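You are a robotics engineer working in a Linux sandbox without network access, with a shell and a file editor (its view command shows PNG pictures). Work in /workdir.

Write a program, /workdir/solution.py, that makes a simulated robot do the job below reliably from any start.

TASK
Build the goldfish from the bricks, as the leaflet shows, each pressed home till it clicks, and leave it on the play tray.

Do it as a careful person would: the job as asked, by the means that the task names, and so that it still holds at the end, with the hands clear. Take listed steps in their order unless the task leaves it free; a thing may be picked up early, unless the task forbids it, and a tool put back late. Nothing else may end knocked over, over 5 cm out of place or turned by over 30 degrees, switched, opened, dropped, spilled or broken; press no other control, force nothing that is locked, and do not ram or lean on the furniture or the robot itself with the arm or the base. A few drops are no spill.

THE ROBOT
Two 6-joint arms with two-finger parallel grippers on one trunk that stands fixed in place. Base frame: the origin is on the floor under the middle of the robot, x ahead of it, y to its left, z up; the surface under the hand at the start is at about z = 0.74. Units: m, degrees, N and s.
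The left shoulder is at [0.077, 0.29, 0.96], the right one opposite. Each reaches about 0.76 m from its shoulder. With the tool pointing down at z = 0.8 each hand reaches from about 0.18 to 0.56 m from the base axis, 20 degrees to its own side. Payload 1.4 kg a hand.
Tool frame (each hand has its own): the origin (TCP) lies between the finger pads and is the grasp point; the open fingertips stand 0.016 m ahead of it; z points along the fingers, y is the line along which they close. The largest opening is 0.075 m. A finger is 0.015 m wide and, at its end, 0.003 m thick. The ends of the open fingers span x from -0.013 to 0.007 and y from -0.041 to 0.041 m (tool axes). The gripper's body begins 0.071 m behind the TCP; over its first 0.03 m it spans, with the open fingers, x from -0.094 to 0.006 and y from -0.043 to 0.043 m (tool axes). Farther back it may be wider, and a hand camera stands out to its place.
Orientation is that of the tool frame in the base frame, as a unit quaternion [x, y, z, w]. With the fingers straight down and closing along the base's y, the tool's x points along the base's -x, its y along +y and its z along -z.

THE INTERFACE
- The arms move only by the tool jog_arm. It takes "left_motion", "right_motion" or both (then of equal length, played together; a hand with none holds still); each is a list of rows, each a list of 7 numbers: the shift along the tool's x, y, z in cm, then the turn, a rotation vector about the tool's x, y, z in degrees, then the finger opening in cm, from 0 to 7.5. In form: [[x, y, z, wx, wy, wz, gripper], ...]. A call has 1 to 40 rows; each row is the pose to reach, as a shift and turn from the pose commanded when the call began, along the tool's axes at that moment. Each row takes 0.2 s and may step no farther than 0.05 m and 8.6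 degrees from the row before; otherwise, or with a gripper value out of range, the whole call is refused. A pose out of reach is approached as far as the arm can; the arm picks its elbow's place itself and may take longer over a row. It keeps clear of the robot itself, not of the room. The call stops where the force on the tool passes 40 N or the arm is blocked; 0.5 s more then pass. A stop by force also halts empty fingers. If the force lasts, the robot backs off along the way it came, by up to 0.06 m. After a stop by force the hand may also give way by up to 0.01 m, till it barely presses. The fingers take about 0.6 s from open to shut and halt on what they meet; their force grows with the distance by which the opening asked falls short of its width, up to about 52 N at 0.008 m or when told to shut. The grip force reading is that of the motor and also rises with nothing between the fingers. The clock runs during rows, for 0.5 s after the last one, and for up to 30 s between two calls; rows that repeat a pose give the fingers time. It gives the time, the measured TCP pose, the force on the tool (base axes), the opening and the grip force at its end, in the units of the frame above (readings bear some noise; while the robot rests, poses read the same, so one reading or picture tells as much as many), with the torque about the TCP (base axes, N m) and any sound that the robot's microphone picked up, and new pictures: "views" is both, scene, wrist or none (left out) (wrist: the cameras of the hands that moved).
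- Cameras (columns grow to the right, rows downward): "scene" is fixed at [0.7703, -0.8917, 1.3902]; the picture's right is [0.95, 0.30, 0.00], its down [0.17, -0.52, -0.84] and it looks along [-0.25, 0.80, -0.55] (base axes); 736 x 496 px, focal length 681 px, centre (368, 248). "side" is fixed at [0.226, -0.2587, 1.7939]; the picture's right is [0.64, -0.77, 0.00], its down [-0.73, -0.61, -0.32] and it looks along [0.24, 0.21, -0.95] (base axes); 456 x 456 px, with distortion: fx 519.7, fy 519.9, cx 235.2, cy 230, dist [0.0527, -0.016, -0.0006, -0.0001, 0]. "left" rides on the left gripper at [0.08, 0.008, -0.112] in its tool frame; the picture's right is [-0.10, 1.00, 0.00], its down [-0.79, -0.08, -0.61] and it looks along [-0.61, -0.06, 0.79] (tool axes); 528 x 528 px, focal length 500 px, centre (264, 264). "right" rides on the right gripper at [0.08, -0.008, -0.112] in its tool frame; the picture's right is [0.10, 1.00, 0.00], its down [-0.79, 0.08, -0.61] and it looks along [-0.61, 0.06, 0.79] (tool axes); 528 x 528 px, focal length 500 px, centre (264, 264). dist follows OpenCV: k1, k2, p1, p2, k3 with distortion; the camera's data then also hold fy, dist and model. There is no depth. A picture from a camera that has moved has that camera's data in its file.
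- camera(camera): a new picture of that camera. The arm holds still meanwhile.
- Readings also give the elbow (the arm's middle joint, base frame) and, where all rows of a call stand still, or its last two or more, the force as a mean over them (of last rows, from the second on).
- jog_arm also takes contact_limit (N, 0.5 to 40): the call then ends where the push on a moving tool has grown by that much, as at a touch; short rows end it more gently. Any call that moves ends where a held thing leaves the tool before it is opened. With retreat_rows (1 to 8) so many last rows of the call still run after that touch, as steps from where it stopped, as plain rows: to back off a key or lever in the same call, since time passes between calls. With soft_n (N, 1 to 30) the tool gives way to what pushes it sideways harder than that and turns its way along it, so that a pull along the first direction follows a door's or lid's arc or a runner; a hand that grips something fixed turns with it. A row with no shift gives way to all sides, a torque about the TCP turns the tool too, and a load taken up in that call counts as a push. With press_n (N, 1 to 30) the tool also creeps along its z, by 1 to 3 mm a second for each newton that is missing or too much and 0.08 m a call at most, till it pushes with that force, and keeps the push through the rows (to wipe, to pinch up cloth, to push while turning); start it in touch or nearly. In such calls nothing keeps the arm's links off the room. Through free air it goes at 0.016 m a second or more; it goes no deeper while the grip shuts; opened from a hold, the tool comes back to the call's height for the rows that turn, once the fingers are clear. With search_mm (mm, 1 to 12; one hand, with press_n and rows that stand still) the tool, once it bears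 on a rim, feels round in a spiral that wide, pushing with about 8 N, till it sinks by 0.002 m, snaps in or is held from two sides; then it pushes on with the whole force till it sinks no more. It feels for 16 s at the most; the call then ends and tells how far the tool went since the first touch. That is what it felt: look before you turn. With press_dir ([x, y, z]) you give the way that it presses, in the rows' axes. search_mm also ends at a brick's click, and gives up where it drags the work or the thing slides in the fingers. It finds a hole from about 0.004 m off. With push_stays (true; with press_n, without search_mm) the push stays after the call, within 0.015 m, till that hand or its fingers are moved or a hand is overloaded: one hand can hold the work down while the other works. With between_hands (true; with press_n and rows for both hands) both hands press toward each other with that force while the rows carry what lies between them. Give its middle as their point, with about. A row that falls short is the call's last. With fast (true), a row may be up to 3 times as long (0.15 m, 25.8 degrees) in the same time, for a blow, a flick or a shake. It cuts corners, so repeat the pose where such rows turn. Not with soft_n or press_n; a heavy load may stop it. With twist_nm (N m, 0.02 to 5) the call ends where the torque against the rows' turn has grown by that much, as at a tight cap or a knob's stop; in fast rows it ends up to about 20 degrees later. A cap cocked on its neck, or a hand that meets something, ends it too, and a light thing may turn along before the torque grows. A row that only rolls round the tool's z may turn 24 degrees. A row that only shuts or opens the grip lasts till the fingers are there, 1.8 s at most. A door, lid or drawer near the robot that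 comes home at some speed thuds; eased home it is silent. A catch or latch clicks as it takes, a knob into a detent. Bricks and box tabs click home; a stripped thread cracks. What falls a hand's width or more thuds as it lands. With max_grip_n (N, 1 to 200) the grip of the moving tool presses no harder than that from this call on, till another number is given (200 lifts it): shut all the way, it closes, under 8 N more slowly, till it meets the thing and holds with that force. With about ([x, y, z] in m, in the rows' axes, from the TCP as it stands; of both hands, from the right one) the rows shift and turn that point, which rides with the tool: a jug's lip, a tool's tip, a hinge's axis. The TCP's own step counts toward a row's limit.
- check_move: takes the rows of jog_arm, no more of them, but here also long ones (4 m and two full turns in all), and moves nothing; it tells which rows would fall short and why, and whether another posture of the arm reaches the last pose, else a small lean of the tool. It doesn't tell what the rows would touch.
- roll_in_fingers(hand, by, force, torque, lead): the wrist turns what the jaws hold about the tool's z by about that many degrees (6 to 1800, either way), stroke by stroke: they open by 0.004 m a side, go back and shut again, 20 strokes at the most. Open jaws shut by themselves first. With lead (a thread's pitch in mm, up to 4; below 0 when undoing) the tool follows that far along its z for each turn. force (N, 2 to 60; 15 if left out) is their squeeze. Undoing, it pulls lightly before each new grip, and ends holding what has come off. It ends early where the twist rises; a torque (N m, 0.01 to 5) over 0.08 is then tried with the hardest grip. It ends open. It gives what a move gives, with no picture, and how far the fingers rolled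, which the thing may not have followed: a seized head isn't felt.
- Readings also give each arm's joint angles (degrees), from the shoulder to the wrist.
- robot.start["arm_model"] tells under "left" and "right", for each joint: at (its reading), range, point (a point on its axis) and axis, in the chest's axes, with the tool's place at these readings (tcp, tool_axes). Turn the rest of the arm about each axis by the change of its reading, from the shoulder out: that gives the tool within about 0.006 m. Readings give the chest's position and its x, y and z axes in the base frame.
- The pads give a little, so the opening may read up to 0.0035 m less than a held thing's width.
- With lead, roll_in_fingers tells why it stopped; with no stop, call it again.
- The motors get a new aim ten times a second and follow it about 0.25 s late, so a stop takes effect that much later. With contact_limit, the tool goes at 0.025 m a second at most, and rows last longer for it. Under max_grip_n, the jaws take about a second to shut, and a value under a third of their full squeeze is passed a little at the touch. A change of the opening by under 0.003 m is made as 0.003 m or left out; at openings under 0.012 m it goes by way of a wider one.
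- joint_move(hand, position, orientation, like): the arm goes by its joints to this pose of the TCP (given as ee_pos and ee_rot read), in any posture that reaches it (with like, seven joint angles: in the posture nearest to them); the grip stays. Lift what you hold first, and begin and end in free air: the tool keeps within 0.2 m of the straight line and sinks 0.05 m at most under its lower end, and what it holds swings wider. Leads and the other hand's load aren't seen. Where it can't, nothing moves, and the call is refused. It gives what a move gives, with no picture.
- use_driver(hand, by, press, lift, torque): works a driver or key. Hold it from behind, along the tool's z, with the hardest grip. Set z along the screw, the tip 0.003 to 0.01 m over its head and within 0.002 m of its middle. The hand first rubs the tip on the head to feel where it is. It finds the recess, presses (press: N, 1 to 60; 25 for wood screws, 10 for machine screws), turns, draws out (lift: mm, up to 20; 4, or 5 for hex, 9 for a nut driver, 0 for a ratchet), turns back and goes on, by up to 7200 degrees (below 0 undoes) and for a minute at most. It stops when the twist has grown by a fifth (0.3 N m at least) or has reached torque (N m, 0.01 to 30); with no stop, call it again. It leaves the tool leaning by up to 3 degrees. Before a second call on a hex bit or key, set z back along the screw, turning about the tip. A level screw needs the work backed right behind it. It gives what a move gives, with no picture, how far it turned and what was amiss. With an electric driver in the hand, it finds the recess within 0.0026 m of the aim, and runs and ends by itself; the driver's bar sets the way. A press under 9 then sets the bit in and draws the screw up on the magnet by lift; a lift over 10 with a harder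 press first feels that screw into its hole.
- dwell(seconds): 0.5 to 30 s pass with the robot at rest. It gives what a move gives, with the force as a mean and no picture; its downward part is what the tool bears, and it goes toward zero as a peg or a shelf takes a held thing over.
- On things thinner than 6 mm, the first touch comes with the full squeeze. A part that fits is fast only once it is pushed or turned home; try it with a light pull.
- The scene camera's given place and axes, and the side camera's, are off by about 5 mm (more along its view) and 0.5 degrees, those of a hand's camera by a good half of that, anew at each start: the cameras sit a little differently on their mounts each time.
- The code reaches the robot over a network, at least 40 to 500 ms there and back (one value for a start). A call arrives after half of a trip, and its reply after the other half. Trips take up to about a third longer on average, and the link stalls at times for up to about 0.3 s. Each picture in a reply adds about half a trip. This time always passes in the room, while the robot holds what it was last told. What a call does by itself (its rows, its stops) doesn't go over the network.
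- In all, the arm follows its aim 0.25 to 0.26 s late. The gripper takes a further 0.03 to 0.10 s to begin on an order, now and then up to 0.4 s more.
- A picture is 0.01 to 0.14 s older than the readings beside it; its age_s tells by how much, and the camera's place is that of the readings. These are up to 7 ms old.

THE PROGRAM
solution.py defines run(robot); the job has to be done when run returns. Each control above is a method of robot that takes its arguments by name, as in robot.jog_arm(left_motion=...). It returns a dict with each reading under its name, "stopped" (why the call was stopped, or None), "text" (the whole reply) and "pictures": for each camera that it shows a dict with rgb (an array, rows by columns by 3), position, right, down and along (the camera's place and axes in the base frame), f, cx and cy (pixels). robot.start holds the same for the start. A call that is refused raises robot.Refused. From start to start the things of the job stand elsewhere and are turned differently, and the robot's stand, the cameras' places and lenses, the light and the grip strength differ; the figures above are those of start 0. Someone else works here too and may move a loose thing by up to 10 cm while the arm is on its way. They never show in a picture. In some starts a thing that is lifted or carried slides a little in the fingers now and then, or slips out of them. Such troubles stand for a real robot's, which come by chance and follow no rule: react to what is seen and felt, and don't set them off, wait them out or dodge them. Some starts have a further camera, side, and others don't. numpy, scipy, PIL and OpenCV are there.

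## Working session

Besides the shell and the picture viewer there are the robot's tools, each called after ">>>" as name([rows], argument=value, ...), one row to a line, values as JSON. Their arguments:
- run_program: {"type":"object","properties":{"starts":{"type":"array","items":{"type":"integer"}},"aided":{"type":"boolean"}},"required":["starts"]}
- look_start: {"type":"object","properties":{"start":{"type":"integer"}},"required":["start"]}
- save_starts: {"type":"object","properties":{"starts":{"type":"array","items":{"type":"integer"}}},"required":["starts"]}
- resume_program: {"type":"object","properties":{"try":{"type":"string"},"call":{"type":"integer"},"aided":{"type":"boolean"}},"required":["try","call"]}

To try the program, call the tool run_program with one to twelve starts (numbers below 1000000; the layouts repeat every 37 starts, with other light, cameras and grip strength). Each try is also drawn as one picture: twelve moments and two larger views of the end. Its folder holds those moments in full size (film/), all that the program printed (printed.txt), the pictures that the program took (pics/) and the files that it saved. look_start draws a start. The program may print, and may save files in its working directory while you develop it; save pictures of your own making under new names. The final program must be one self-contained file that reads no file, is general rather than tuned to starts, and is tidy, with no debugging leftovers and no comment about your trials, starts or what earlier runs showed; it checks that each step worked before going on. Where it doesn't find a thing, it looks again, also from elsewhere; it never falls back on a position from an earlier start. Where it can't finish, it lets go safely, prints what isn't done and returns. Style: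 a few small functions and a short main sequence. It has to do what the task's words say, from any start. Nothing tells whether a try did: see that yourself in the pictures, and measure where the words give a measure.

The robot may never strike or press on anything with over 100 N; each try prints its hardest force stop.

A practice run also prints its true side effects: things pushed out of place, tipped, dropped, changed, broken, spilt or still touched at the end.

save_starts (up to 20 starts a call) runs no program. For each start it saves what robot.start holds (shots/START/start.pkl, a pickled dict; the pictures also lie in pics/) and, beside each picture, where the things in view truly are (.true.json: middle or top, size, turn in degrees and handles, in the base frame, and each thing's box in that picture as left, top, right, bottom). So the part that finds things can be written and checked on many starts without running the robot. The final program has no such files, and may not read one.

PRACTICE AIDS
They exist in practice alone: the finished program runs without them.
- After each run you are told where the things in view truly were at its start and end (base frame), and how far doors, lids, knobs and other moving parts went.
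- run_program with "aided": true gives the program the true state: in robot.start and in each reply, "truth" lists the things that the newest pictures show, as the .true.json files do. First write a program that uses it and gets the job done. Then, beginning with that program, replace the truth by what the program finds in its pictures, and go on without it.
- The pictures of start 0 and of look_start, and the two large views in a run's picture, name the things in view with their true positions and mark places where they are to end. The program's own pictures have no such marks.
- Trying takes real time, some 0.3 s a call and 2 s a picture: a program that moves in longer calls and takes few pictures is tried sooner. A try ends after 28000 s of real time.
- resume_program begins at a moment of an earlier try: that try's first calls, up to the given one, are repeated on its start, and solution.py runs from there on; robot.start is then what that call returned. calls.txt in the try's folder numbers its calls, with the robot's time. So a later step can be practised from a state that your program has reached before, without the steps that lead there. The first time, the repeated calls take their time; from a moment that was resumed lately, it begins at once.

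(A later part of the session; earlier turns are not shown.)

```bash
cd /workdir && cat src/d_plan.py src/e_scene.py src/f_job.py
```

```text
# ---------------------------------------------------------------- planning grips

TILTS = (-12, -5, 2, 9, 16, 23, 30, 36, 42)
STEEPEST_FIT, LONGEST_LEVER = 25, 0.009


@cache
def hand_points(shut, wide, grow):
    """Points on the gripper's body, its camera and its fingers as they open from `shut` to `wide`."""
    points = []
    for z in np.r_[16:-14:-3, -14:-60:-7] / 1000:
        flare = np.interp(-z, [-0.016, 0.056], [-0.0066, -0.067])
        thick = np.interp(-z, [-0.016, 0.0114, 0.03, 0.056], [0.0026, 0.0075, 0.0147, 0.03])
        points += [(x, side * y, z) for x in np.linspace(flare - grow, 0.006 + grow, 5)
                   for y in np.linspace(shut / 2 - 0.001, wide / 2 + thick + grow, 3) for side in (1, -1)]
    body = np.mgrid[-0.1:0.014:7j, -0.06:0.06:7j, -0.1:-0.058:2j]
    camera = np.mgrid[0.066:0.112:4j, -0.028:0.028:4j, -0.144:-0.1:4j]
    wrist = np.mgrid[-0.12:0.03:2j, -0.075:0.075:2j, -0.18:0:1j]
    return np.vstack([points, *(grid.reshape(3, -1).T for grid in (body, camera, wrist))])


def clear_of(parts, points, grow=0.0):
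    return not any(shape.touches(apply(inv(pose), points), grow) for shape, pose in parts)


class Grip:
    """A way to hold something: the tool's pose in the thing's axes, and how awkward that is."""

    def __init__(self, yaw, tilt, tip, width, cost, play=0.007, above=0.0):
        self.tilt, self.width, self.wide = tilt, width, min(width + 2 * play, WIDEST)
        self.tip = np.array(tip) + 0.006 * abs(np.sin(np.radians(tilt))) * UP
        self.pose = frame(pointing(yaw, tilt), self.tip) @ flat(0, 0, -FINGERTIP)
        self.approach, self.by_stud, self.midway = raised(self.pose, above), above < 0, not above and tip[2] > PLATE
        self.cost = cost + min((tilt - 6) ** 2 / 400, abs(tilt - 6) / 10)


@cache
def grips(shape):
    """The ways to take an upright brick by its sides; an eye may be taken by its stud, too."""
    found = []
    for yaw in range(0, 360, 30 if shape.form == 'round' else 90):
        length, width = 2 * shape.extent[:2][::-1 if yaw % 180 else 1]
        by_lip = shape.form == 'slope' and yaw % 180
        heights = {0.0012: 0} if shape.height == PLATE or by_lip else {0.007: 0, 0.011: 0.3}
        for tilt, height, shift in product(TILTS, heights, (0, -0.008, 0.008) if length > 0.04 else (0,)):
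            tip = turn('z', yaw) @ (shift, 0, height)
            found.append(Grip(yaw, tilt, tip, width, heights[height] + 0.4 * (width > 0.04) + 2 * bool(by_lip)))
        if shape is EYE:
            found += [Grip(yaw, tilt, (0, 0, shape.height + 0.0002), 2 * STUD_RADIUS, 1.5 + abs(tilt) / 10, 0.009, -0.0035)
                      for tilt in TILTS if abs(tilt) < 20]
    return found


@cache
def odd_grips(shape):
    """The ways to take a brick by its sides from any direction, at need only by one end."""
    found = []
    for yaw, tilt in product(range(0, 360, 15 if shape.form == 'round' else 90), range(-172, 180, 8)):
        length, width = 2 * shape.extent[:2][::-1 if yaw % 180 else 1]
        height = PLATE if shape.form == 'slope' and yaw % 180 else shape.height
        way = pointing(yaw, tilt)[:, 2]
        inside = min(length / norm(way[:2]), height / abs(way[2])) / 2
        tips = [((0.012 - inside) * way, 0), ((0.006 - inside) * way, 1.5)] \
            + [((0.005 - length / 2) * unit(way * (1, 1, 0)), 3)] * (shape.form != 'round')
        found += [Grip(yaw, tilt, tip + (height / 2 - 0.006 * norm(way[:2])) * UP, width, cost, 0.005)
                  for tip, cost in tips]
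    return found


class Step:
    """One brick of the leaflet: the studs that take it, the ways off its neighbours and the grips that fit there."""

    def __init__(self, shape, place, earlier):
        self.shape, self.place = shape, place
        self.near = near = [(shape, inv(self.place) @ place) for shape, place in alone(BASE) + earlier]
        studs = np.vstack([apply(place, np.insert(shape.studs, 2, shape.height, 1)) for shape, place in near])
        self.studs = studs[(np.abs(studs) < (*self.shape.extent[:2], 0.001)).all(1)]
        self.centre = self.studs.mean(0)
        flanks = self.shape.edges[:, :3] * (1, 1, 0) + PLATE / 2 * UP
        ways = np.array([(1, 0, 0), (-1, 0, 0), (0, 1, 0), (0, -1, 0)])
        level = [(shape, place) for shape, place in near if abs(place[2, 3]) < 0.001]
        self.ways = ways[[not clear_of(level, flanks - 0.002 * way) for way in ways]]
        self.grips = [grip for grip in grips(self.shape) if grip.tilt < STEEPEST_FIT
                      and norm((grip.tip - self.centre)[:2]) < LONGEST_LEVER and self.allows(grip, 0.001)]
        self.tools = np.array([grip.pose for grip in self.grips])
        self.costs = np.array([grip.cost + 60 * norm((grip.tip - self.centre)[:2])
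                               + 2 * (grip.midway and not self.allows(grip, 0.002)) for grip in self.grips])

    def allows(self, grip, margin):
        """A grip midway up a brick needs its margin downward as well."""
        return self.suits(raised(grip.pose, -margin * grip.midway), grip.width, margin)

    def suits(self, tool, width, margin=0.0):
        """Whether the hand, at this pose in the brick's axes, keeps off what is built already."""
        return clear_of(self.near, apply(tool, hand_points(width, width + 0.004, margin)))


def strain(arm, tools):
    """How awkward it is for an arm to work at each tool pose and a little above it; infinite if it can't."""
    tools = arm.as_read(tools)
    spare = np.minimum(leeway(arm.hand, tools), leeway(arm.hand, raised(tools, 0.025)) + 0.3)
    return np.interp(spare, [0.45, 1, 1.6], [7, 1, 0], left=np.inf)


def cheapest(costs):
    """The indices of the finite costs, the lowest first."""
    order = np.argsort(costs, axis=None)[:np.isfinite(costs).sum()]
    return zip(*np.unravel_index(order, np.shape(costs)))


def seat_costs(arm, step, base):
    """By grip, the cost of fitting a brick. Into a corner it has to be drawn along the plane of the arm."""
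    seat = base @ step.place
    slants = step.ways @ seat[:3, :3].T @ arm.swing(seat)[:, 0]
    crosswise = min(slants.max(initial=0), -slants.min(initial=0))
    askew = inverse(arm.hand, seat @ step.tools)[:, 4]
    return strain(arm, seat @ step.tools) + step.costs + 15 * crosswise + (askew / 20) ** 2


def direct_costs(scene, step, pose):
    """By arm, spin and grip: the cost of taking a brick from `pose` to its seat without changing the grip."""
    sources = spins(step.shape, pose)[:, None] @ step.tools
    seats = np.array([seat_costs(arm, step, scene.base) for arm in scene.arms])
    seats[seats > seats.min() + 3.5] = np.inf
    fussy = 6 * np.array([grip.by_stud for grip in step.grips])  # These close best across the plane of the arm.
    return np.array([strain(arm, sources) + seat + fussy * np.abs(sources[..., :3, 1] @ arm.swing(pose)[:, 0])
                     for arm, seat in zip(scene.arms, seats)])


def direct_route(scene, step, brick, pose):
    """Arm, grip and source pose for fitting the brick in one go if it lay at `pose`, or None."""
    for hand, spin, number in cheapest(direct_costs(scene, step, pose)):
        grip, source = step.grips[number], spins(step.shape, pose)[spin]
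        if scene.room_for(grip, source, brick) and scene.room_for(grip, scene.base @ step.place, brick, model=False):
            return scene.arms[hand], grip, source
    return None


def ferry_route(scene, brick, options, target):
    """Arm, grip and source pose for moving a loose brick to the target, or None."""
    tools, costs = np.array([grip.pose for grip in options]), np.array([grip.cost for grip in options])
    sources = spins(brick.shape, brick.pose)
    costs = [strain(arm, sources[:, None] @ tools) + strain(arm, target @ tools) + costs for arm in scene.arms]
    for hand, spin, number in cheapest(np.array(costs)):
        if scene.room_for(options[number], sources[spin], brick) and scene.room_for(options[number], target, brick):
            return scene.arms[hand], options[number], sources[spin]
    return None


def detour(scene, step, brick):
    """A route to a free spot from which the brick can be fitted in one go, and the pose for it there, if any."""
    stops = [flat(*spot, TRAY_TOP, yaw_of(scene.base) + yaw) for spot in scene.free_spots(brick)
             for yaw in range(0, brick.shape.period, 30)]
    options = [grip for grip in grips(brick.shape) if norm(grip.tip[:2]) < 0.001 and not grip.by_stud]
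    tools, costs = np.array([grip.pose for grip in options]), np.array([grip.cost for grip in options])
    fetch = [strain(arm, spins(brick.shape, brick.pose)[:, None] @ tools).min(0) + costs for arm in scene.arms]
    totals = [min((cost + strain(arm, stop @ tools)).min() for arm, cost in zip(scene.arms, fetch))
              + direct_costs(scene, step, stop).min() + norm((stop - brick.pose)[:2, 3]) for stop in stops]
    for number, in cheapest(np.array(totals)):
        route = ferry_route(scene, brick, options, stops[number])
        if route and direct_route(scene, step, brick, stops[number]):
            return route, stops[number]
    return None, None


def rescue_route(scene, brick):
    """Arm, grip and source pose for picking up a brick that lies awkwardly, from near its top if possible, or None."""
    options = odd_grips(brick.shape)
    tools, costs = brick.pose @ np.array([grip.pose for grip in options]), np.array([grip.cost for grip in options])
    costs += np.where(tools[:, 2, 2] < -np.cos(np.radians(max(TILTS) + 3)), 0, np.inf)
    for hand, number in cheapest(np.array([strain(arm, tools) + costs for arm in scene.arms])):
        if scene.room_for(options[number], brick.pose, brick):
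            return scene.arms[hand], options[number], brick.pose
    return None


def parking_place(scene, arm):
    """A free pose on the tray at which the arm can set its brick down, as upright as its grip allows."""
    load, tool, here = arm.load, inv(arm.load.pose), arm.tool()[:2, 3]
    tilt = np.degrees(np.arctan2(-tool[2, 0], -tool[2, 2]))
    lean = frame(tool[:3, :3] @ turn('y', tilt - np.clip(tilt, -36, max(TILTS))) @ tool[:3, :3].T)
    lean = flat(*-apply(lean, load.shape.middle)[:2], -apply(lean, load.shape.edges[:, :3])[:, 2].min()) @ lean
    stops = np.array([flat(*spot, TRAY_TOP, yaw) @ lean for spot in scene.free_spots(load) for yaw in range(0, 360, 15)])
    for number, in cheapest(strain(arm, stops @ tool) + 10 * norm(stops[:, :2, 3] - here, axis=1)):
        points = apply(stops[number] @ tool, hand_points(arm.width(), arm.width() + 0.014, 0.002))
        if scene.clear(points + 0.004 * UP):
            return stops[number]
    raise Trouble(f"there is no room to set the {load.shape.name} down")


def tamping_route(scene, step):
    """Arm and grip for pressing with the fingertips on a brick that is built in, or None if it is covered."""
    studs = step.shape.studs
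    top = np.r_[step.centre[:2].clip(studs.min(0), studs.max(0)), step.shape.height + STUD_HEIGHT + 0.001]
    options = [Grip(yaw, tilt, apply(step.place, top), 0.0, 0, 0.0023, 0.005)
               for yaw in range(0, 360, 30) for tilt in TILTS[1:6]]
    tools, costs = np.array([grip.pose for grip in options]), np.array([grip.cost for grip in options])
    for hand, number in cheapest(np.array([strain(arm, scene.base @ tools) + costs
                                           + 3 * norm((arm.tool() - scene.base)[:3, 3]) for arm in scene.arms])):
        if scene.room_for(options[number], scene.base):
            return scene.arms[hand], options[number]
    return None


@cache
def plate_grips():
    """The ways to take the base plate by a short run of its studs."""
    found = []
    for yaw, tilt, (x, y) in product(range(0, 360, 90), TILTS[1:7], BASE.studs):
        if (np.abs((x, y)) + np.abs(turn('z', yaw)[:2, 1]) * PITCH < BASE.extent[:2]).all():
            tip = np.array([x, y, PLATE + 0.0004]) + turn('z', yaw) @ (0.004 * np.clip(tilt / 20, -1, 1), 0, 0)
            found.append(Grip(yaw, tilt, tip, 2 * (PITCH + STUD_RADIUS), 15 * np.hypot(x, y) + abs(tilt) / 15, 0.002))
    return found


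def plate_route(scene, target):
    """Arm and grip for sliding the base plate to the target, or None."""
    tools, costs = np.array([grip.pose for grip in plate_grips()]), np.array([grip.cost for grip in plate_grips()])
    bricks = [(shape, pose) for shape, pose in scene.things() if shape is not BASE]
    for hand, number in cheapest(np.array([strain(arm, scene.base @ tools) + strain(arm, target @ tools) + costs
                                           for arm in scene.arms])):
        grip = plate_grips()[number]
        if clear_of(bricks, apply(scene.base @ grip.pose, hand_points(grip.width, grip.wide, 0.004))) \
                and scene.room_for(grip, target, model=False):
            return scene.arms[hand], grip
    return None


def workload(scene, steps):
    """A function that tells how much work the steps would be with the base plate at a given pose."""
    lying = [[brick.pose for brick in scene.loose if brick.shape is step.shape] for step in steps]
    fetch = [[np.min([strain(arm, spins(step.shape, pose)[:, None] @ step.tools).min(0) for pose in poses]
                     + [np.full(len(step.grips), 2.5)], axis=0) + step.costs for step, poses in zip(steps, lying)]
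             for arm in scene.arms]
    tools = np.vstack([step.place @ step.tools for step in steps])
    firsts = np.cumsum([0] + [len(step.grips) for step in steps[:-1]])

    def work(base):
        costs = np.minimum(*(np.hstack(cost) + strain(arm, base @ tools) for arm, cost in zip(scene.arms, fetch)))
        return np.minimum.reduceat(costs, firsts).clip(None, 40).sum()
    return work


# ---------------------------------------------------------------- what is where

EASEL_LEAN = np.tan(np.radians(27))


class Scene:
    """The arms, the tray, the base plate with what is built on it, and the loose bricks."""

    def __init__(self, arms, tray, base):
        self.arms, self.tray, self.base = arms, tray, base
        self.built, self.loose, self.merit = alone(BASE), [], 0.6

    def facing(self, pose):
        """A bare base plate looks the same both ways round: it keeps the end that was meant for the head."""
        return max(spins(BASE, pose)[:1 + (len(self.built) == 1)], key=lambda pose: pose[:3, 0] @ self.base[:3, 0])

    def merge(self, seen, wanted):
        """Keeps, of the known and the newly seen bricks, the surest ones that the wanted shapes allow."""
        bricks, self.loose = sorted(self.loose + seen, key=lambda brick: -brick.score), []
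        for brick in bricks:
            middle = apply(brick.pose, brick.shape.middle)
            if sum(known.shape is brick.shape for known in self.loose) < wanted.count(brick.shape) \
                    and self.within_reach(middle) and clear_of(self.things(), middle[None], 0.002):
                self.loose.append(brick)

    def within_reach(self, point):
        along, beyond, height = apply(inv(self.tray), point)
        return abs(along) < TRAY_HALF[0] + 0.12 and -TRAY_HALF[1] - 0.15 < beyond < TRAY_HALF[1] + 0.01 and height > -0.008

    def things(self, without=None, model=True):
        return [(brick.shape, brick.pose) for brick in self.loose if brick is not without] \
            + [(shape, self.base @ place) for shape, place in self.built if model]

    def clear(self, points, without=None, model=True, grow=0.0):
        """Whether the points keep off the table, the bricks and the leaflet that leans behind the tray."""
        _, beyond, height = apply(inv(self.tray), points).T
        return height.min() > -0.006 and (beyond - height * EASEL_LEAN).max() < TRAY_HALF[1] + 0.012 \
            and clear_of(self.things(without, model), points, grow)

    def room_for(self, grip, pose, without=None, model=True):
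        return self.clear(apply(pose @ grip.pose, hand_points(grip.width, grip.wide, 0.002)), without, model)

    def on_tray(self, points, margin):
        return (np.abs(apply(inv(self.tray), points)[:, :2]) < TRAY_HALF - margin).all()

    def free_spots(self, brick):
        """Places on the tray where the brick could lie, turned any way."""
        radius = norm(brick.shape.extent[:2])
        ends = TRAY_HALF - radius - 0.022
        spots = apply(self.tray, np.mgrid[-1:1:25j, -1:1:9j, 0:1].reshape(3, -1).T * (*ends, 0))
        disc = np.vstack([circle(0, 0, 0.003, share * radius + 0.008, 16)[:, :3] for share in (0, 0.5, 1)])
        return [spot[:2] for spot in spots if clear_of(self.things(brick), spot + disc, 0.003)]

    def plate_places(self):
        """Poses to which the base plate can slide straight over the tray."""
        rim = BASE.edges[BASE.edges[:, 2] == 0][::4, :3] + 0.003 * UP
        for along, across, yaw in product(np.arange(-6, 7) * 0.02, np.arange(-12, 13) * 0.012, range(-30, 31, 10)):
            shift = self.tray[:3, :2] @ (along, across)
            way = [flat(*self.base[:3, 3] + share * shift, yaw_of(self.base) + share * yaw) for share in (1, 0.75, 0.5)]
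            if self.on_tray(apply(way[0], BASE.corners), 0.018) \
                    and clear_of(self.things(model=False), np.vstack([apply(pose, rim) for pose in way]), 0.016):
                yield way[0]


# ---------------------------------------------------------------- moving about and looking around

SURE = 0.42


class Job:
    """The robot's two arms, of which one works at a time, and what they know of the table."""

    def __init__(self, robot):
        self.robot, self.arms = robot, [Arm(robot, hand) for hand in HANDS]
        self.steps = [Step(*part, LEAFLET[:number]) for number, part in enumerate(LEAFLET)]
        self.scene, self.arm, self.chance = None, self.arms[0], np.random.default_rng(0)
        self.ready, self.excused, self.spot = False, 0, np.zeros(3)

    def done(self):
        return self.steps[:len(self.scene.built) - 1 if self.scene else 0]

    def left_to_do(self):
        return self.steps[len(self.done()):]

    def wanted(self):
        return [step.shape for step in self.left_to_do()]

    def unclicked(self):
        """How many of the bricks that are built in weren't heard to click, or have popped loose since."""
        return len(self.done()) - sum(arm.clicks for arm in self.arms)

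    def next_step(self):
        """The leaflet leaves the order of the eyes free, so the one that is easier to fit last goes last."""
        number, earlier = len(self.done()), self.scene.built[1:]
        if self.wanted()[:2] == [EYE, EYE]:
            pairs = [(Step(*a, earlier), Step(*b, earlier + [a])) for a, b in permutations(LEAFLET[number:number + 2])]
            self.steps[number:number + 2] = min(pairs, key=lambda pair: min(
                seat_costs(arm, pair[1], self.scene.base).min() for arm in self.arms))
        return self.steps[number]

    def use(self, arm):
        if arm is not self.arm:
            travel(self.scene, self.arm, resting(self.arm.hand), look=False)
        self.arm = arm
        return arm

    def overview(self):
        return View(self.robot.camera(camera='scene')['pictures']['scene'])


def resting(hand, aside=50):
    bearing = aside if hand == 'left' else -aside
    return frame(pointing(bearing, 0), ROOT[hand] + turn('z', bearing) @ (0.23, 0, 0))


def travel(scene, arm, goal, opening=None, look=True):
    """Takes the hand up, across and down to the goal, no higher than what stands in the way demands."""
    if arm.adrift:
        arm.reset()
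    start, points = arm.tool(), hand_points(0.0, WIDEST, 0.0)
    if arm.load:
        points = np.vstack([points, apply(arm.load.pose, arm.load.shape.edges[::3, :3])])
    for level in np.arange(min(start[2, 3], goal[2, 3]), 1.0, 0.012).tolist() + [1.0]:
        way = [arm.joints_for(raised(pose, max(level - pose[2, 3], 0))) for pose in (start, goal)]
        if all(scene.clear(apply(arm.tool(joints), points), grow=0.011) for joints in between(arm.hand, *way, 0.014)):
            break
    path = [joints for joints, pose in zip(way, (start, goal)) if level > pose[2, 3] + 0.002]
    arm.glide(path + [arm.joints_for(goal)], opening, look)
    if np.abs(arm.command - arm.joints()).max() > 4:
        arm.adrift = True
        raise Trouble(f"the {arm.hand} arm didn't get where it was sent")


@cache
def lookouts(hand):
    """Tool poses well above the bricks from which the hand's camera sees the table."""
    grid = product(range(-60, 61, 12), (0.16, 0.22, 0.28, 0.34, 0.4, 0.46), (-0.065, -0.015), range(-60, 61, 30),
                   (-15, 0, 15, 30))
    poses = np.array([frame(pointing(bearing + aside, tilt), ROOT[hand] + turn('z', bearing) @ (out, 0, height))
                      for bearing, out, height, aside, tilt in grid])
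    return poses[(leeway(hand, poses) > 0.8) & (inverse(hand, poses)[:, 1] > -10)]


def overlook(job, points, weights, arms):
    """The view from a lookout, seldom the same, that shows much of the weighted points; also how well it shows each."""
    options = []
    for arm in arms:
        poses = lookouts(arm.hand)
        blank, into = View(job.robot.start['pictures'][arm.hand]), inv(poses @ arm.mount)
        blank.cover_hand(arm.mount, arm.width() if arm.load else WIDEST)
        local = points @ into[:, :3, :3].transpose(0, 2, 1) + into[:, None, :3, 3]
        window = cv2.distanceTransform(blank.free, cv2.DIST_L2, 3)
        margin = sample(window, blank.pixels(local)) * local[..., 2] / blank.focal
        shown = np.interp(margin, [0.006, 0.028], [0, 1]) * np.interp(norm(local, axis=2), [0.34, 0.56], [1, 0])
        worth = shown @ weights * job.chance.uniform(0.85, 1, len(poses)) * (1 if arm is job.arm else 0.7)
        best = next(number for number in np.argsort(-worth)
                    if job.scene.clear(apply(raised(poses[number], -0.03), hand_points(0.0, WIDEST, 0.0))))
        options.append((worth[best], arm, poses[best], shown[best]))
    _, arm, pose, shown = max(options, key=lambda option: option[0])
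    travel(job.scene, job.use(arm), pose, None if arm.load else WIDEST)
    return arm.view(), shown


def locate_model(job, arm):
    """Finds the base plate with this arm's camera, helped by the fixed one, and levels the arm on it."""
    scene = job.scene
    for _ in range(5):
        studs = apply(scene.base, np.insert(BASE.studs, 2, PLATE, 1))
        view, _ = overlook(job, studs, np.ones(len(studs)), [arm])
        pose, merit = find_model(view, scene.tray, scene.built, arm.carried())
        if merit > SURE and lean_of(pose) < 10:
            pose = scene.facing(pose)
            unmoved = not job.ready and abs(yaw_of(inv(scene.base) @ pose)) < 7
            scene.base = arm.level(pose, yaw_of(scene.base) if unmoved else None)
            return scene.base
        view = job.overview()
        pose, merit = find_model(view, scene.tray, scene.built)
        scene.base = scene.facing(view.grounded(pose)) if merit > 0.25 else scene.base
    raise Trouble("the base plate isn't to be seen")


def missing(job, least):
    """The shapes of which too few loose bricks are known with at least this score."""
    sure = [brick.shape for brick in job.scene.loose if brick.score > least]
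    return [shape for shape in dict.fromkeys(job.wanted()) if sure.count(shape) < job.wanted().count(shape)]


def note_bricks(job, view):
    """Adds the loose bricks that a picture shows upright on the table to what is known."""
    scene, masks = job.scene, colour_masks(view, job.scene.tray)
    for shape, place in scene.built[1:]:
        masks[shape.colour] &= 1 - silhouette(view, apply(scene.base @ place, shape.edges[:, :3]), 10)
    seen = [Brick(brick.shape, on_table(brick.pose), brick.score) for colour, mask in masks.items()
            for brick in detect(view, mask, [shape for shape in dict.fromkeys(job.wanted()) if shape.colour == colour])]
    scene.merge([brick for brick in seen if clear_of([(BASE, scene.base)], brick.pose[None, :3, 3], 0.004)], job.wanted())


def note_strays(job, view):
    """Looks in a picture for missing bricks that may have fallen over or onto something."""
    scene, masks = job.scene, colour_masks(view, job.scene.tray)
    base, merit = fit_model(view, masks, scene.built, scene.base)
    things = [(shape, (base if merit > SURE else scene.base) @ place) for shape, place in scene.built] \
        + [(brick.shape, fit(view, alone(brick.shape), brick.pose, HELD, reach=20)[0])
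           for brick in scene.loose if brick.score > 0.7]
    scene.merge([brick for shape in missing(job, 0.7) for brick in detect_stray(view, masks[shape.colour], shape, things)],
                job.wanted())


def survey(job, near=()):
    """Looks over the tray and around it until all bricks are found; for strays, first near the given points."""
    grid = np.mgrid[-0.42:0.42:29j, -0.27:0.12:14j, 0:1].reshape(3, -1).T
    points, weights = apply(job.scene.tray, grid), np.where((np.abs(grid[:, :2]) < TRAY_HALF).all(1), 1, 0.04)
    if near:
        weights = np.sqrt(weights) * sum(np.exp(-norm((points - spot)[:, :2], axis=1) / 0.05) for spot in near)
    for count in range(14):
        view, shown = overlook(job, points, weights, job.arms)
        weights *= 1 - 0.85 * shown
        note_bricks(job, view)
        if near and missing(job, 0.7):
            note_strays(job, view)
        if not missing(job, 0.7 - 0.012 * count):
            return


def find_work(job):
    """The tray and the base plate as the fixed camera shows them; if it doesn't, the arms turn out of its way."""
    view = View(job.robot.start['pictures']['scene'])
    for aside, least in ((50, 1), (100, 1), (25, 0.9), (75, 0.8), (50, 0.7)):
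        tray, clear = find_tray(view)
        base, merit = find_model(view, tray, alone(BASE))
        if min(clear / 0.48, merit / 0.28) > least:
            return tray, view.grounded(base)
        for arm in job.arms:
            arm.glide([arm.joints_for(resting(arm.hand, aside))])
        view = job.overview()
    raise Trouble("the tray with the base plate isn't to be seen")


def prepare(job):
    """Finds the cameras' places on the hands, the tray and the base plate, and makes both arms agree on that."""
    for arm in job.arms:
        first = calibrate(View(job.robot.start['pictures'][arm.hand]), Arm(job.robot, arm.hand).reading(), WIDEST)
        arm.reset()
        arm.glide([arm.joints_for(resting(arm.hand))], WIDEST, look=True)
        second = calibrate(View(arm.reply['pictures'][arm.hand]), arm.reading(), arm.width())
        arm.mount = max(first, second, key=merit_of)[0]
    scene = job.scene = Scene(job.arms, *find_work(job))
    fixed, left, right = [scene.base[:3, 3]] + [locate_model(job, arm)[:3, 3] for arm in job.arms]
    apart, shift = ((gap if norm(gap) < 0.04 else 0 * gap) for gap in (right - left, left - fixed))
    job.arms[0].offset += apart / 2
    job.arms[1].offset -= apart / 2
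    scene.base, scene.tray = frame(pos=-apart / 2) @ scene.base, frame(pos=shift + apart / 2) @ scene.tray
    job.ready = True
```

```bash
cd /workdir && cat src/g_handle.py src/h_seat.py
```

```text
# ---------------------------------------------------------------- taking and putting down

def see_brick(scene, view, brick, pose, wide):
    """Where a loose brick lies that is expected near a pose."""
    shape = brick.shape
    search = dict(reach=55, yaws=(-8, -4, 0, 4, 8), depths=(0.96, 1, 1.04)) if wide else dict(reach=20)
    pose, merit = fit(view, alone(shape), pose, [0.01, 0.01, 0.005, 0.03, 0.03, 0.15], **search)
    inside = (silhouette(view, apply(pose, shape.corners)) & view.free) > 0
    share = colour_masks(view, scene.tray)[shape.colour][inside].sum() / max(inside.sum(), 1)
    poor = merit < 0.36 or (merit < 0.5 and share < (0.1 if shape.colour in PATCHY else 0.6))
    if poor or not clear_of(scene.things(brick), apply(pose, shape.middle[None])):
        raise Trouble(f"the {shape.name} isn't where it was")
    return pose


def see_load(arm, view, others=()):
    """Measures how the held brick sits in the fingers; it may have slid or turned there."""
    load, parts = arm.load, alone(arm.load.shape)
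    pose, merit = fit(view, parts, arm.tool() @ load.pose, HELD, others, reach=12)
    if merit < 0.85 * load.score:
        guesses = [arm.tool() @ frame(turn('y', angle)) @ load.pose for angle in range(-24, 25, 8)]
        pose, merit = max([(pose, merit)] + [fit(view, parts, guess, LOOSE, others, 35, depths=(0.96, 1, 1.04))
                                             for guess in guesses], key=merit_of)
    if merit < 0.3 or arm.width() < 0.004:
        raise Trouble(f"the {load.shape.name} isn't seen in the fingers")
    load.pose, load.score = inv(arm.tool()) @ pose, merit
    return pose


def follow_load(arm, view, others):
    """Like `see_load`; but the distance from the camera, which is hard to see, changes only as far as a slide shows."""
    load, pose = arm.load, arm.tool() @ arm.load.pose
    sight = frame(view.pose[:3, :3], apply(pose, load.shape.height * UP))
    seen, merit = fit(view, [(load.shape, inv(sight) @ pose)], sight, ACROSS_SIGHT, others, reach=8)
    if merit < 0.88 * load.score or norm((seen - sight)[:3, 3]) > 0.0005:
        seen, ray = see_load(arm, view, others) @ inv(pose) @ sight, unit((sight - view.pose)[:3, 3])
        moved = (seen - sight)[:3, 3]
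        limit = 2 * norm(np.cross(moved, ray))
        seen[:3, 3] += ray * (np.clip(moved @ ray, -limit, limit) - moved @ ray)
    load.pose, load.score = inv(arm.tool()) @ seen @ inv(sight) @ pose, max(load.score * 0.97, (merit + load.score) / 2)
    return arm.tool() @ load.pose


def see_model(scene, view, others=(), guesses=()):
    """Where the base plate is: near one of the guesses, near its last pose, or anywhere else in the picture."""
    pose, merit, masks = None, 0.0, colour_masks(view, scene.tray)
    for guess in [*guesses, scene.base]:
        pose, merit = max((pose, merit), fit_model(view, masks, scene.built, guess, others), key=merit_of)
        if merit > 0.9 * scene.merit:
            break
    else:
        found, better = find_model(view, scene.tray, scene.built, others)
        pose, merit = (scene.facing(found), better) if better > 1.1 * merit else (pose, merit)
    if merit < 0.4:
        raise Trouble("the base plate isn't where it was")
    scene.merit = merit
    return pose


def straddle(scene, arm, grip, pose, see, good=lambda tool: True):
    """Brings the open fingers round a thing, again if they don't stand well; returns its pose."""
    travel(scene, arm, raised(pose @ grip.approach, 0.04), grip.wide)
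    pose, bias = see(arm.view(), pose, True), np.zeros(3)
    for attempt in range(6):
        goal = frame(pos=bias) @ squared(pose) @ grip.approach
        arm.move(*[raised(arm.tool(), 0.025)] * (attempt > 0), raised(goal, 0.022), goal, look=True)
        pose = see(arm.view(), pose, False)
        miss = (pose @ grip.approach - arm.tool())[:3, 3]
        slack = 0.0015 + 0.0004 * attempt
        if norm(miss[:2]) < 2 * slack and -slack < miss[2] < 0.004 and (good(inv(pose) @ arm.tool()) or attempt > 3):
            return pose
        bias = np.clip(bias + 0.6 * miss, -0.004, 0.004)
    raise Trouble("the fingers didn't get round the brick")


def feel_for_stud(arm):
    """Centres an eye between the fingers, raises them till they can close over its body, and rests them on that."""
    start = arm.tool()
    for rise in (0.008, 0.014):
        if arm.grip(0.013) < 0.0138:
            break
        arm.grip(0.022)
        arm.move(raised(start, rise))
    out, _, up = arm.axes() @ (start - arm.tool())[:3, 3]
    arm.opening = 0.013
    arm.bear(apply(arm.tool(), FINGERTIP * UP), (out, up - 0.002), (0, -1.5))


def take(job, brick, route, good=lambda tool: True):
    """Picks a loose brick up. `good` tells whether a tool pose, in the brick's axes, will do."""
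    scene, (arm, grip, source) = job.scene, route
    try:
        brick.pose = straddle(scene, job.use(arm), grip, source,
                              lambda view, pose, wide: see_brick(scene, view, brick, pose, wide), good)
    finally:
        scene.loose.remove(brick)
    if grip.by_stud:
        feel_for_stud(arm)
    if not -0.004 < arm.grip(0) - grip.width < 0.002:
        raise Trouble(f"the {brick.shape.name} wasn't gripped squarely")
    load = arm.load = Brick(brick.shape, inv(grip.pose) if grip.by_stud else inv(arm.tool()) @ brick.pose, 0.55)
    arm.glide([arm.joints_for(raised(arm.tool(), 0.03))], look=True)
    see_load(arm, arm.view())
    if grip.by_stud:
        ray = (load.pose - arm.mount)[:3, 3]
        load.pose[:3, 3] -= ray * ((grip.pose @ load.pose)[2, 3] + 0.0004) / (grip.pose[2, :3] @ ray)
    return arm


def let_go(scene, arm):
    """Opens the fingers as far as there is room and lifts the hand clear."""
    width, tool = arm.width(), arm.tool()
    near = [(shape, pose) for shape, pose in scene.things() if shape is not BASE]
    room = [gap for gap in (0.014, 0.009)
            if clear_of(near, apply(tool, hand_points(width + 0.005, width + gap, 0.0)))]
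    arm.load = None
    arm.grip(width + max(room + [0.005]))
    arm.move(raised(arm.tool(), 0.035), look=True)


def put_down(scene, arm, pose):
    """Sets the held brick down on the tray at this pose."""
    travel(scene, arm, raised(pose @ inv(arm.load.pose), 0.03))
    with suppress(Trouble):
        see_load(arm, arm.view())
    arm.move(raised(pose @ inv(arm.load.pose), -0.004))
    brick = Brick(*arm.carried()[0])
    let_go(scene, arm)
    leant = lean_of(brick.pose) > 5
    brick.pose = on_table(see_brick(scene, arm.view(), brick, on_table(brick.pose) if leant else brick.pose, leant))
    scene.loose.append(brick)
    return brick


def reach_model(job, arm, grip):
    """Brings the fingers to a place on the base plate or on what is built."""
    scene = job.scene
    scene.base = straddle(scene, job.use(arm), grip, scene.base, lambda view, pose, _: see_model(scene, view, (), [pose]))


def shift_plate(job):
    """Slides the base plate over the tray if the arms can work on it much better elsewhere."""
    scene, work = job.scene, workload(job.scene, job.left_to_do())
    turns = 2 if len(scene.built) == 1 else 1
    scene.base = min(spins(BASE, scene.base)[:turns], key=work)
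    now = work(scene.base)
    places = sorted(((min(map(work, spins(BASE, pose)[:turns])) + 60 * norm((pose - scene.base)[:2, 3]), pose)
                     for pose in scene.plate_places()), key=lambda place: place[0])
    for cost, target in places[:30]:
        route = cost < now - 4 and plate_route(scene, target)
        if route:
            break
    else:
        return
    arm, grip = route
    reach_model(job, arm, grip)
    arm.grip(0)
    held = inv(arm.tool()) @ scene.base
    way = [flat(*(scene.base + share * (target - scene.base))[:3, 3],
                yaw_of(scene.base) + share * wrap(yaw_of(target) - yaw_of(scene.base))) for share in (0, 0.5, 1)]
    arm.move(*[raised(pose, 0.004) @ inv(held) for pose in way], raised(target, -0.003) @ inv(held))
    scene.base = arm.tool() @ held
    arm.grip(arm.width() + 0.005)
    arm.move(raised(arm.tool(), 0.035), look=True)
    scene.base = min(spins(BASE, see_model(scene, arm.view()))[:turns], key=work)


# ---------------------------------------------------------------- seating a brick

BLOOM = np.array([0.0003, 0.0003, 0])  # A bright brick seems to lie a little beyond its place.
AIMS = np.array([0, 0, 0, 0.3, -0.3, 0, 0.6, -0.6]) / 1000


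class Seating:
    """Brings the held brick onto its studs.

    The arm is exact only across its own plane. So the brick is lined up that way in the air, set on the studs
    a little short of its seat, and drawn along the plane until it sinks in.
    """

    def __init__(self, scene, arm, step):
        self.scene, self.arm, self.step = scene, arm, step
        self.depths, self.contact, self.clicks, self.engaged = [0.0], [], arm.clicks, False
        self.aim, self.drift, self.urge = 0.0, 0.0, 0
        self.span = norm(step.studs - step.centre, axis=1).max()
        self.over = max(place[2, 3] + shape.height for shape, place in step.near) + 0.018
        self.force = 9 + 2.2 * len(step.studs)

    def tool_at(self, shift):
        return frame(pos=shift) @ self.scene.base @ self.step.place @ inv(self.arm.load.pose)

    def find_seat(self):
        """Hovers over the seat. Rows of studs look alike, so the hand steps aside till an end of the plate shows."""
        arm, scene = self.arm, self.scene
        for aside in (0, 0.035, 0.07, -0.04):
            tool = self.tool_at((self.over + abs(aside)) * UP)
            travel(scene, arm, frame(pos=aside * unit(tool[:3, 0] * (1, 1, 0))) @ tool)
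            view = arm.view()
            base, masks = see_model(scene, view, arm.carried()), colour_masks(view, scene.tray)
            here, *beside = (likeness(view, masks, scene.built, base @ hop, arm.carried()) for hop in HOPS)
            if here > max(beside) + 0.012 and scene.merit > 0.46 and lean_of(base) < 8:
                scene.base = arm.level(base)
                break
        else:
            raise Trouble("the seat isn't to be made out")
        if leeway(arm.hand, arm.as_read(self.tool_at(0.01 * UP))) < 0.2:
            raise Trouble("the seat is out of reach with this grip")
        if norm((self.tool_at(self.over * UP) - arm.tool())[:3, 3]) > 0.025:
            travel(scene, arm, self.tool_at(self.over * UP))

    def look(self, afresh=False):
        """Finds the brick and its seat. A touch bends the arm, so the plate's pose is kept only from free air."""
        arm, scene, view = self.arm, self.scene, self.arm.view()
        guesses = [arm.tool() @ pose for pose in self.contact]
        base = see_model(scene, view, arm.carried(), guesses)
        if all(norm((base @ self.step.place - guess @ self.step.place)[:2, 3]) > 0.012 for guess in guesses + [scene.base]):
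            raise Trouble("the base plate has moved")
        others = [(shape, base @ place) for shape, place in scene.built[1:]]
        self.brick = follow_load(arm, view, others)
        self.seat, self.ray = base @ self.step.place, unit((self.brick - view.pose)[:3, 3])
        if afresh:
            # Over the pale tray a brick looks too far off, over the dark plate too near, unless it is black.
            seen = fit(view, alone(self.step.shape), self.brick, HELD, others)[0]
            self.depths = [0.55 * (seen - self.brick)[:3, 3] @ self.ray - 0.0006 * (self.step.shape is EYE)]
        self.measure()
        self.contact = [inv(arm.tool()) @ base] * int(self.gap < STUD_HEIGHT + 0.001)
        scene.base = scene.base if self.contact else base

    def measure(self):
        """The brick against its seat: outward, across, up, the turn, and the gap at its lowest stud."""
        self.depth = np.median(self.depths[-3:])
        self.shift = frame(pos=self.ray * (self.depth - BLOOM * (self.step.shape is not EYE)))
        brick, centre = self.shift @ self.brick, self.step.centre
        self.point, self.turned = apply(brick, centre), yaw_of(inv(self.seat) @ brick)
        self.miss = self.point - apply(self.seat, centre)
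        self.out, self.across, self.up = self.arm.axes() @ self.miss
        self.gap = apply(inv(self.seat) @ brick, self.step.studs)[:, 2].min()

    def feel_depth(self, most=0.0025):
        """Resting on the studs, and not on a plate beside them, the brick's height is known, and so its distance."""
        off, clearances = self.gap - STUD_HEIGHT, self.step.ways @ self.seat[:3, :3].T @ self.miss
        ledge = self.step.shape.height == PLATE and (clearances < 0.0015).any()
        if norm(self.miss[:2]) > 0.0011 and -most < off < (0.001 if ledge else most):
            self.depths += [self.depth - off / self.ray[2]] * (2 if off < 0 else 1)
            self.measure()

    def caught(self):
        return norm(self.miss[:2]) < 0.0015 and self.gap < STUD_HEIGHT - 0.0004

    def come_near(self):
        self.away = self.seat[:3, :3] @ self.step.ways.sum(0)
        self.side = 1 if self.arm.axes()[0] @ self.away > 0 else -1
        shift = 0.003 * self.away + 0.002 * self.side * self.arm.axes()[0]
        heights = [self.over - 0.004] * int(self.up > self.over - 0.012) + [0.011]
        self.arm.move(*[self.tool_at(shift + height * UP) for height in heights], look=True)
        self.look()

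    def sound(self):
        """Rests the brick on the studs well off its seat and its neighbours, only to feel its distance."""
        self.come_near()
        for shift in ((0.003 * self.side - self.out, STUD_HEIGHT - 0.002 - self.up), (0, 0)):
            self.arm.bear(self.point, shift, (0, -5))
            self.look()
            self.feel_depth(0.004)
        self.back_off()

    def line_up(self):
        """In the air, nudges shoulder and wrist joints, each only if what it mainly governs is off."""
        for count in range(9):
            errors = np.array([self.up - 0.009, self.out - 0.0025 * self.side,
                               self.across + self.drift - self.aim, self.turned])
            fine = 0.00022 + 0.00003 * count
            off = np.abs(errors) > (0.0035 if errors[0] < 0 else 0.007, 0.0025 if self.away.any() else 0.006, fine,
                                    np.degrees(fine / (self.span + 1e-6)))
            if not off.any():
                return True
            rates, joints, turns = self.arm.rates(self.point), np.array([1, 3, 4, 5])[off], np.zeros(6)
            turns[joints] = np.linalg.solve(rates[np.ix_(np.array([2, 0, 1, 5])[off], joints)], -errors[off])
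            sides = np.where(self.arm.axes() @ self.away @ rates[:3] > 0, 1, -1)
            sides[1] = -1
            self.arm.nudge(turns, sides)
            self.look()
        return False

    def draw_in(self):
        """Sets the brick on the studs, draws it over its seat and presses where it seems to sink in."""
        self.arm.bear(self.point, (0.0018 * self.side - self.out, STUD_HEIGHT - 0.001 - self.up), (0, -3.5))
        way, pull, passes, before, tried = -self.side, 0.9, 0, np.inf, np.inf
        for _ in range(10):
            self.look()
            self.feel_depth()
            stuck = abs(self.out - before) < max(0.0003, abs(before) / 2)
            close = abs(self.out) < np.interp(pull * stuck, [1.3, 1.8, 2.7], [0.0003, 0.0007, 0.0015])
            if (self.caught() or close and abs(self.across) < 0.001) and abs(self.out - tried) > 0.0002:
                if self.press_home():
                    return True
                tried = self.out
            if way * self.out > 0.0007:
                way, passes = -way, passes + 1
            astray = abs(self.across + self.drift / 2 - self.aim) > 0.0007 + abs(self.drift) / 2
            if astray or self.gap > STUD_HEIGHT + 0.0018 or passes > 1 or pull > 3:
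                return False
            before, pull = self.out, pull + 0.45 * stuck
            self.arm.bear(self.point, (way * max(0.0003 - way * self.out, 0.0003), 0), (way * pull, -4))
        return False

    def press_home(self):
        """Presses, and harder as long as the brick is on its way down; tells whether it is down."""
        for count in range(4):
            self.engaged = True
            self.arm.press(self.seat @ inv(self.shift @ self.brick) @ self.arm.tool(), self.point,
                           min(self.force + self.urge + 4 * count, 2 * self.force, 32))
            self.look()
            clicked = self.arm.clicks > self.clicks and (norm(np.cross(self.miss, self.ray)) < 0.001
                                                         or norm(self.miss[:2]) < 0.0025 and self.up < 0.0015)
            down = clicked or (self.caught() and self.up < 0.0015)
            self.engaged = down or self.gap < STUD_HEIGHT - 0.0009
            if clicked or (down and count) or not self.engaged:
                break
        self.urge += 2
        self.arm.relax()
        return down

    def back_off(self):
        """Lifts the brick off the studs; tells whether it came free."""
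        self.arm.move(raised(self.arm.tool(), max(0.014 - self.up, 0.003)), look=True)
        self.look()
        self.engaged &= bool(self.contact)
        return not self.contact

    def attempt(self):
        """One go at the seat. If it fails, the next allows for how far the brick drifted aside on the studs."""
        self.come_near()
        if self.line_up():
            across, depth = self.across, self.depth
            if self.draw_in():
                return True
            drift = self.across - across - (self.depth - depth) * self.ray @ self.arm.axes()[1]
            self.drift = 0.3 * self.drift + 0.5 * np.clip(drift, -0.001, 0.001)
        puzzled = abs(self.gap - STUD_HEIGHT) > 0.001
        if not self.back_off():
            self.arm.move(self.tool_at(self.up * UP), look=True)
            self.look()
            return self.press_home() or self.caught()
        if puzzled:
            self.sound()
        return False

    def finish(self):
        """Ends with the brick on its studs, as a rule all the way down. One that may stick there isn't pulled up."""
        self.find_seat()
        self.look(afresh=self.arm.width() > 2.5 * STUD_RADIUS)
        try:
            for self.aim in AIMS:
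                if self.attempt():
                    return
            raise Trouble(f"the {self.step.shape.name} didn't go onto its studs")
        except Trouble:
            if not (self.engaged or self.caught()):
                raise


def tamp(job, step, forces):
    """Presses on a brick with the fingertips, harder each time, till a click is heard; tells whether it could."""
    route, before = tamping_route(job.scene, step), job.unclicked()
    if route:
        arm, grip = route
        reach_model(job, arm, grip)
        tip, drop = apply(arm.tool(), FINGERTIP * UP), (job.scene.base @ grip.pose - arm.tool())[2, 3]
        arm.bear(tip, (0, drop - 0.002), (0, -3))
        for force in forces:
            if job.unclicked() >= before:
                arm.press(arm.tool(), apply(arm.tool(), FINGERTIP * UP), force)
        arm.relax()
        arm.move(raised(arm.tool(), 0.035), look=True)
    return bool(route)


def check_latest(job):
    """Unless its click was heard, the latest brick counts as built in only while it shows at its seat."""
    scene, view = job.scene, job.arm.view()
    scene.base = see_model(scene, view)
    *others, (shape, seat_pose) = [(shape, scene.base @ place) for shape, place in scene.built[1:]]
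    pose, merit = fit(view, alone(shape), seat_pose, HELD, others, reach=8)
    off = norm(np.cross(apply(pose - seat_pose, shape.middle), unit((pose - view.pose)[:3, 3])))
    if job.unclicked() > job.excused and merit and (merit < 0.42 or off > 0.003):
        scene.built.pop()
        raise Trouble(f"the {shape.name} hasn't stayed on its studs")


def make_fast(job):
    """Presses on the latest bricks while clicks are missing; those that stay away get another try at the end."""
    check_latest(job)
    *earlier, latest = job.done()
    excused, tamped = job.excused if job.left_to_do() else 0, 0
    if job.unclicked() > excused and tamp(job, latest, (7, 14, 22, 30)):
        check_latest(job)
    for step in reversed(earlier):
        if job.unclicked() > excused and tamped < 2:
            tamped += tamp(job, step, (7, 12))
    job.excused = job.unclicked()
```

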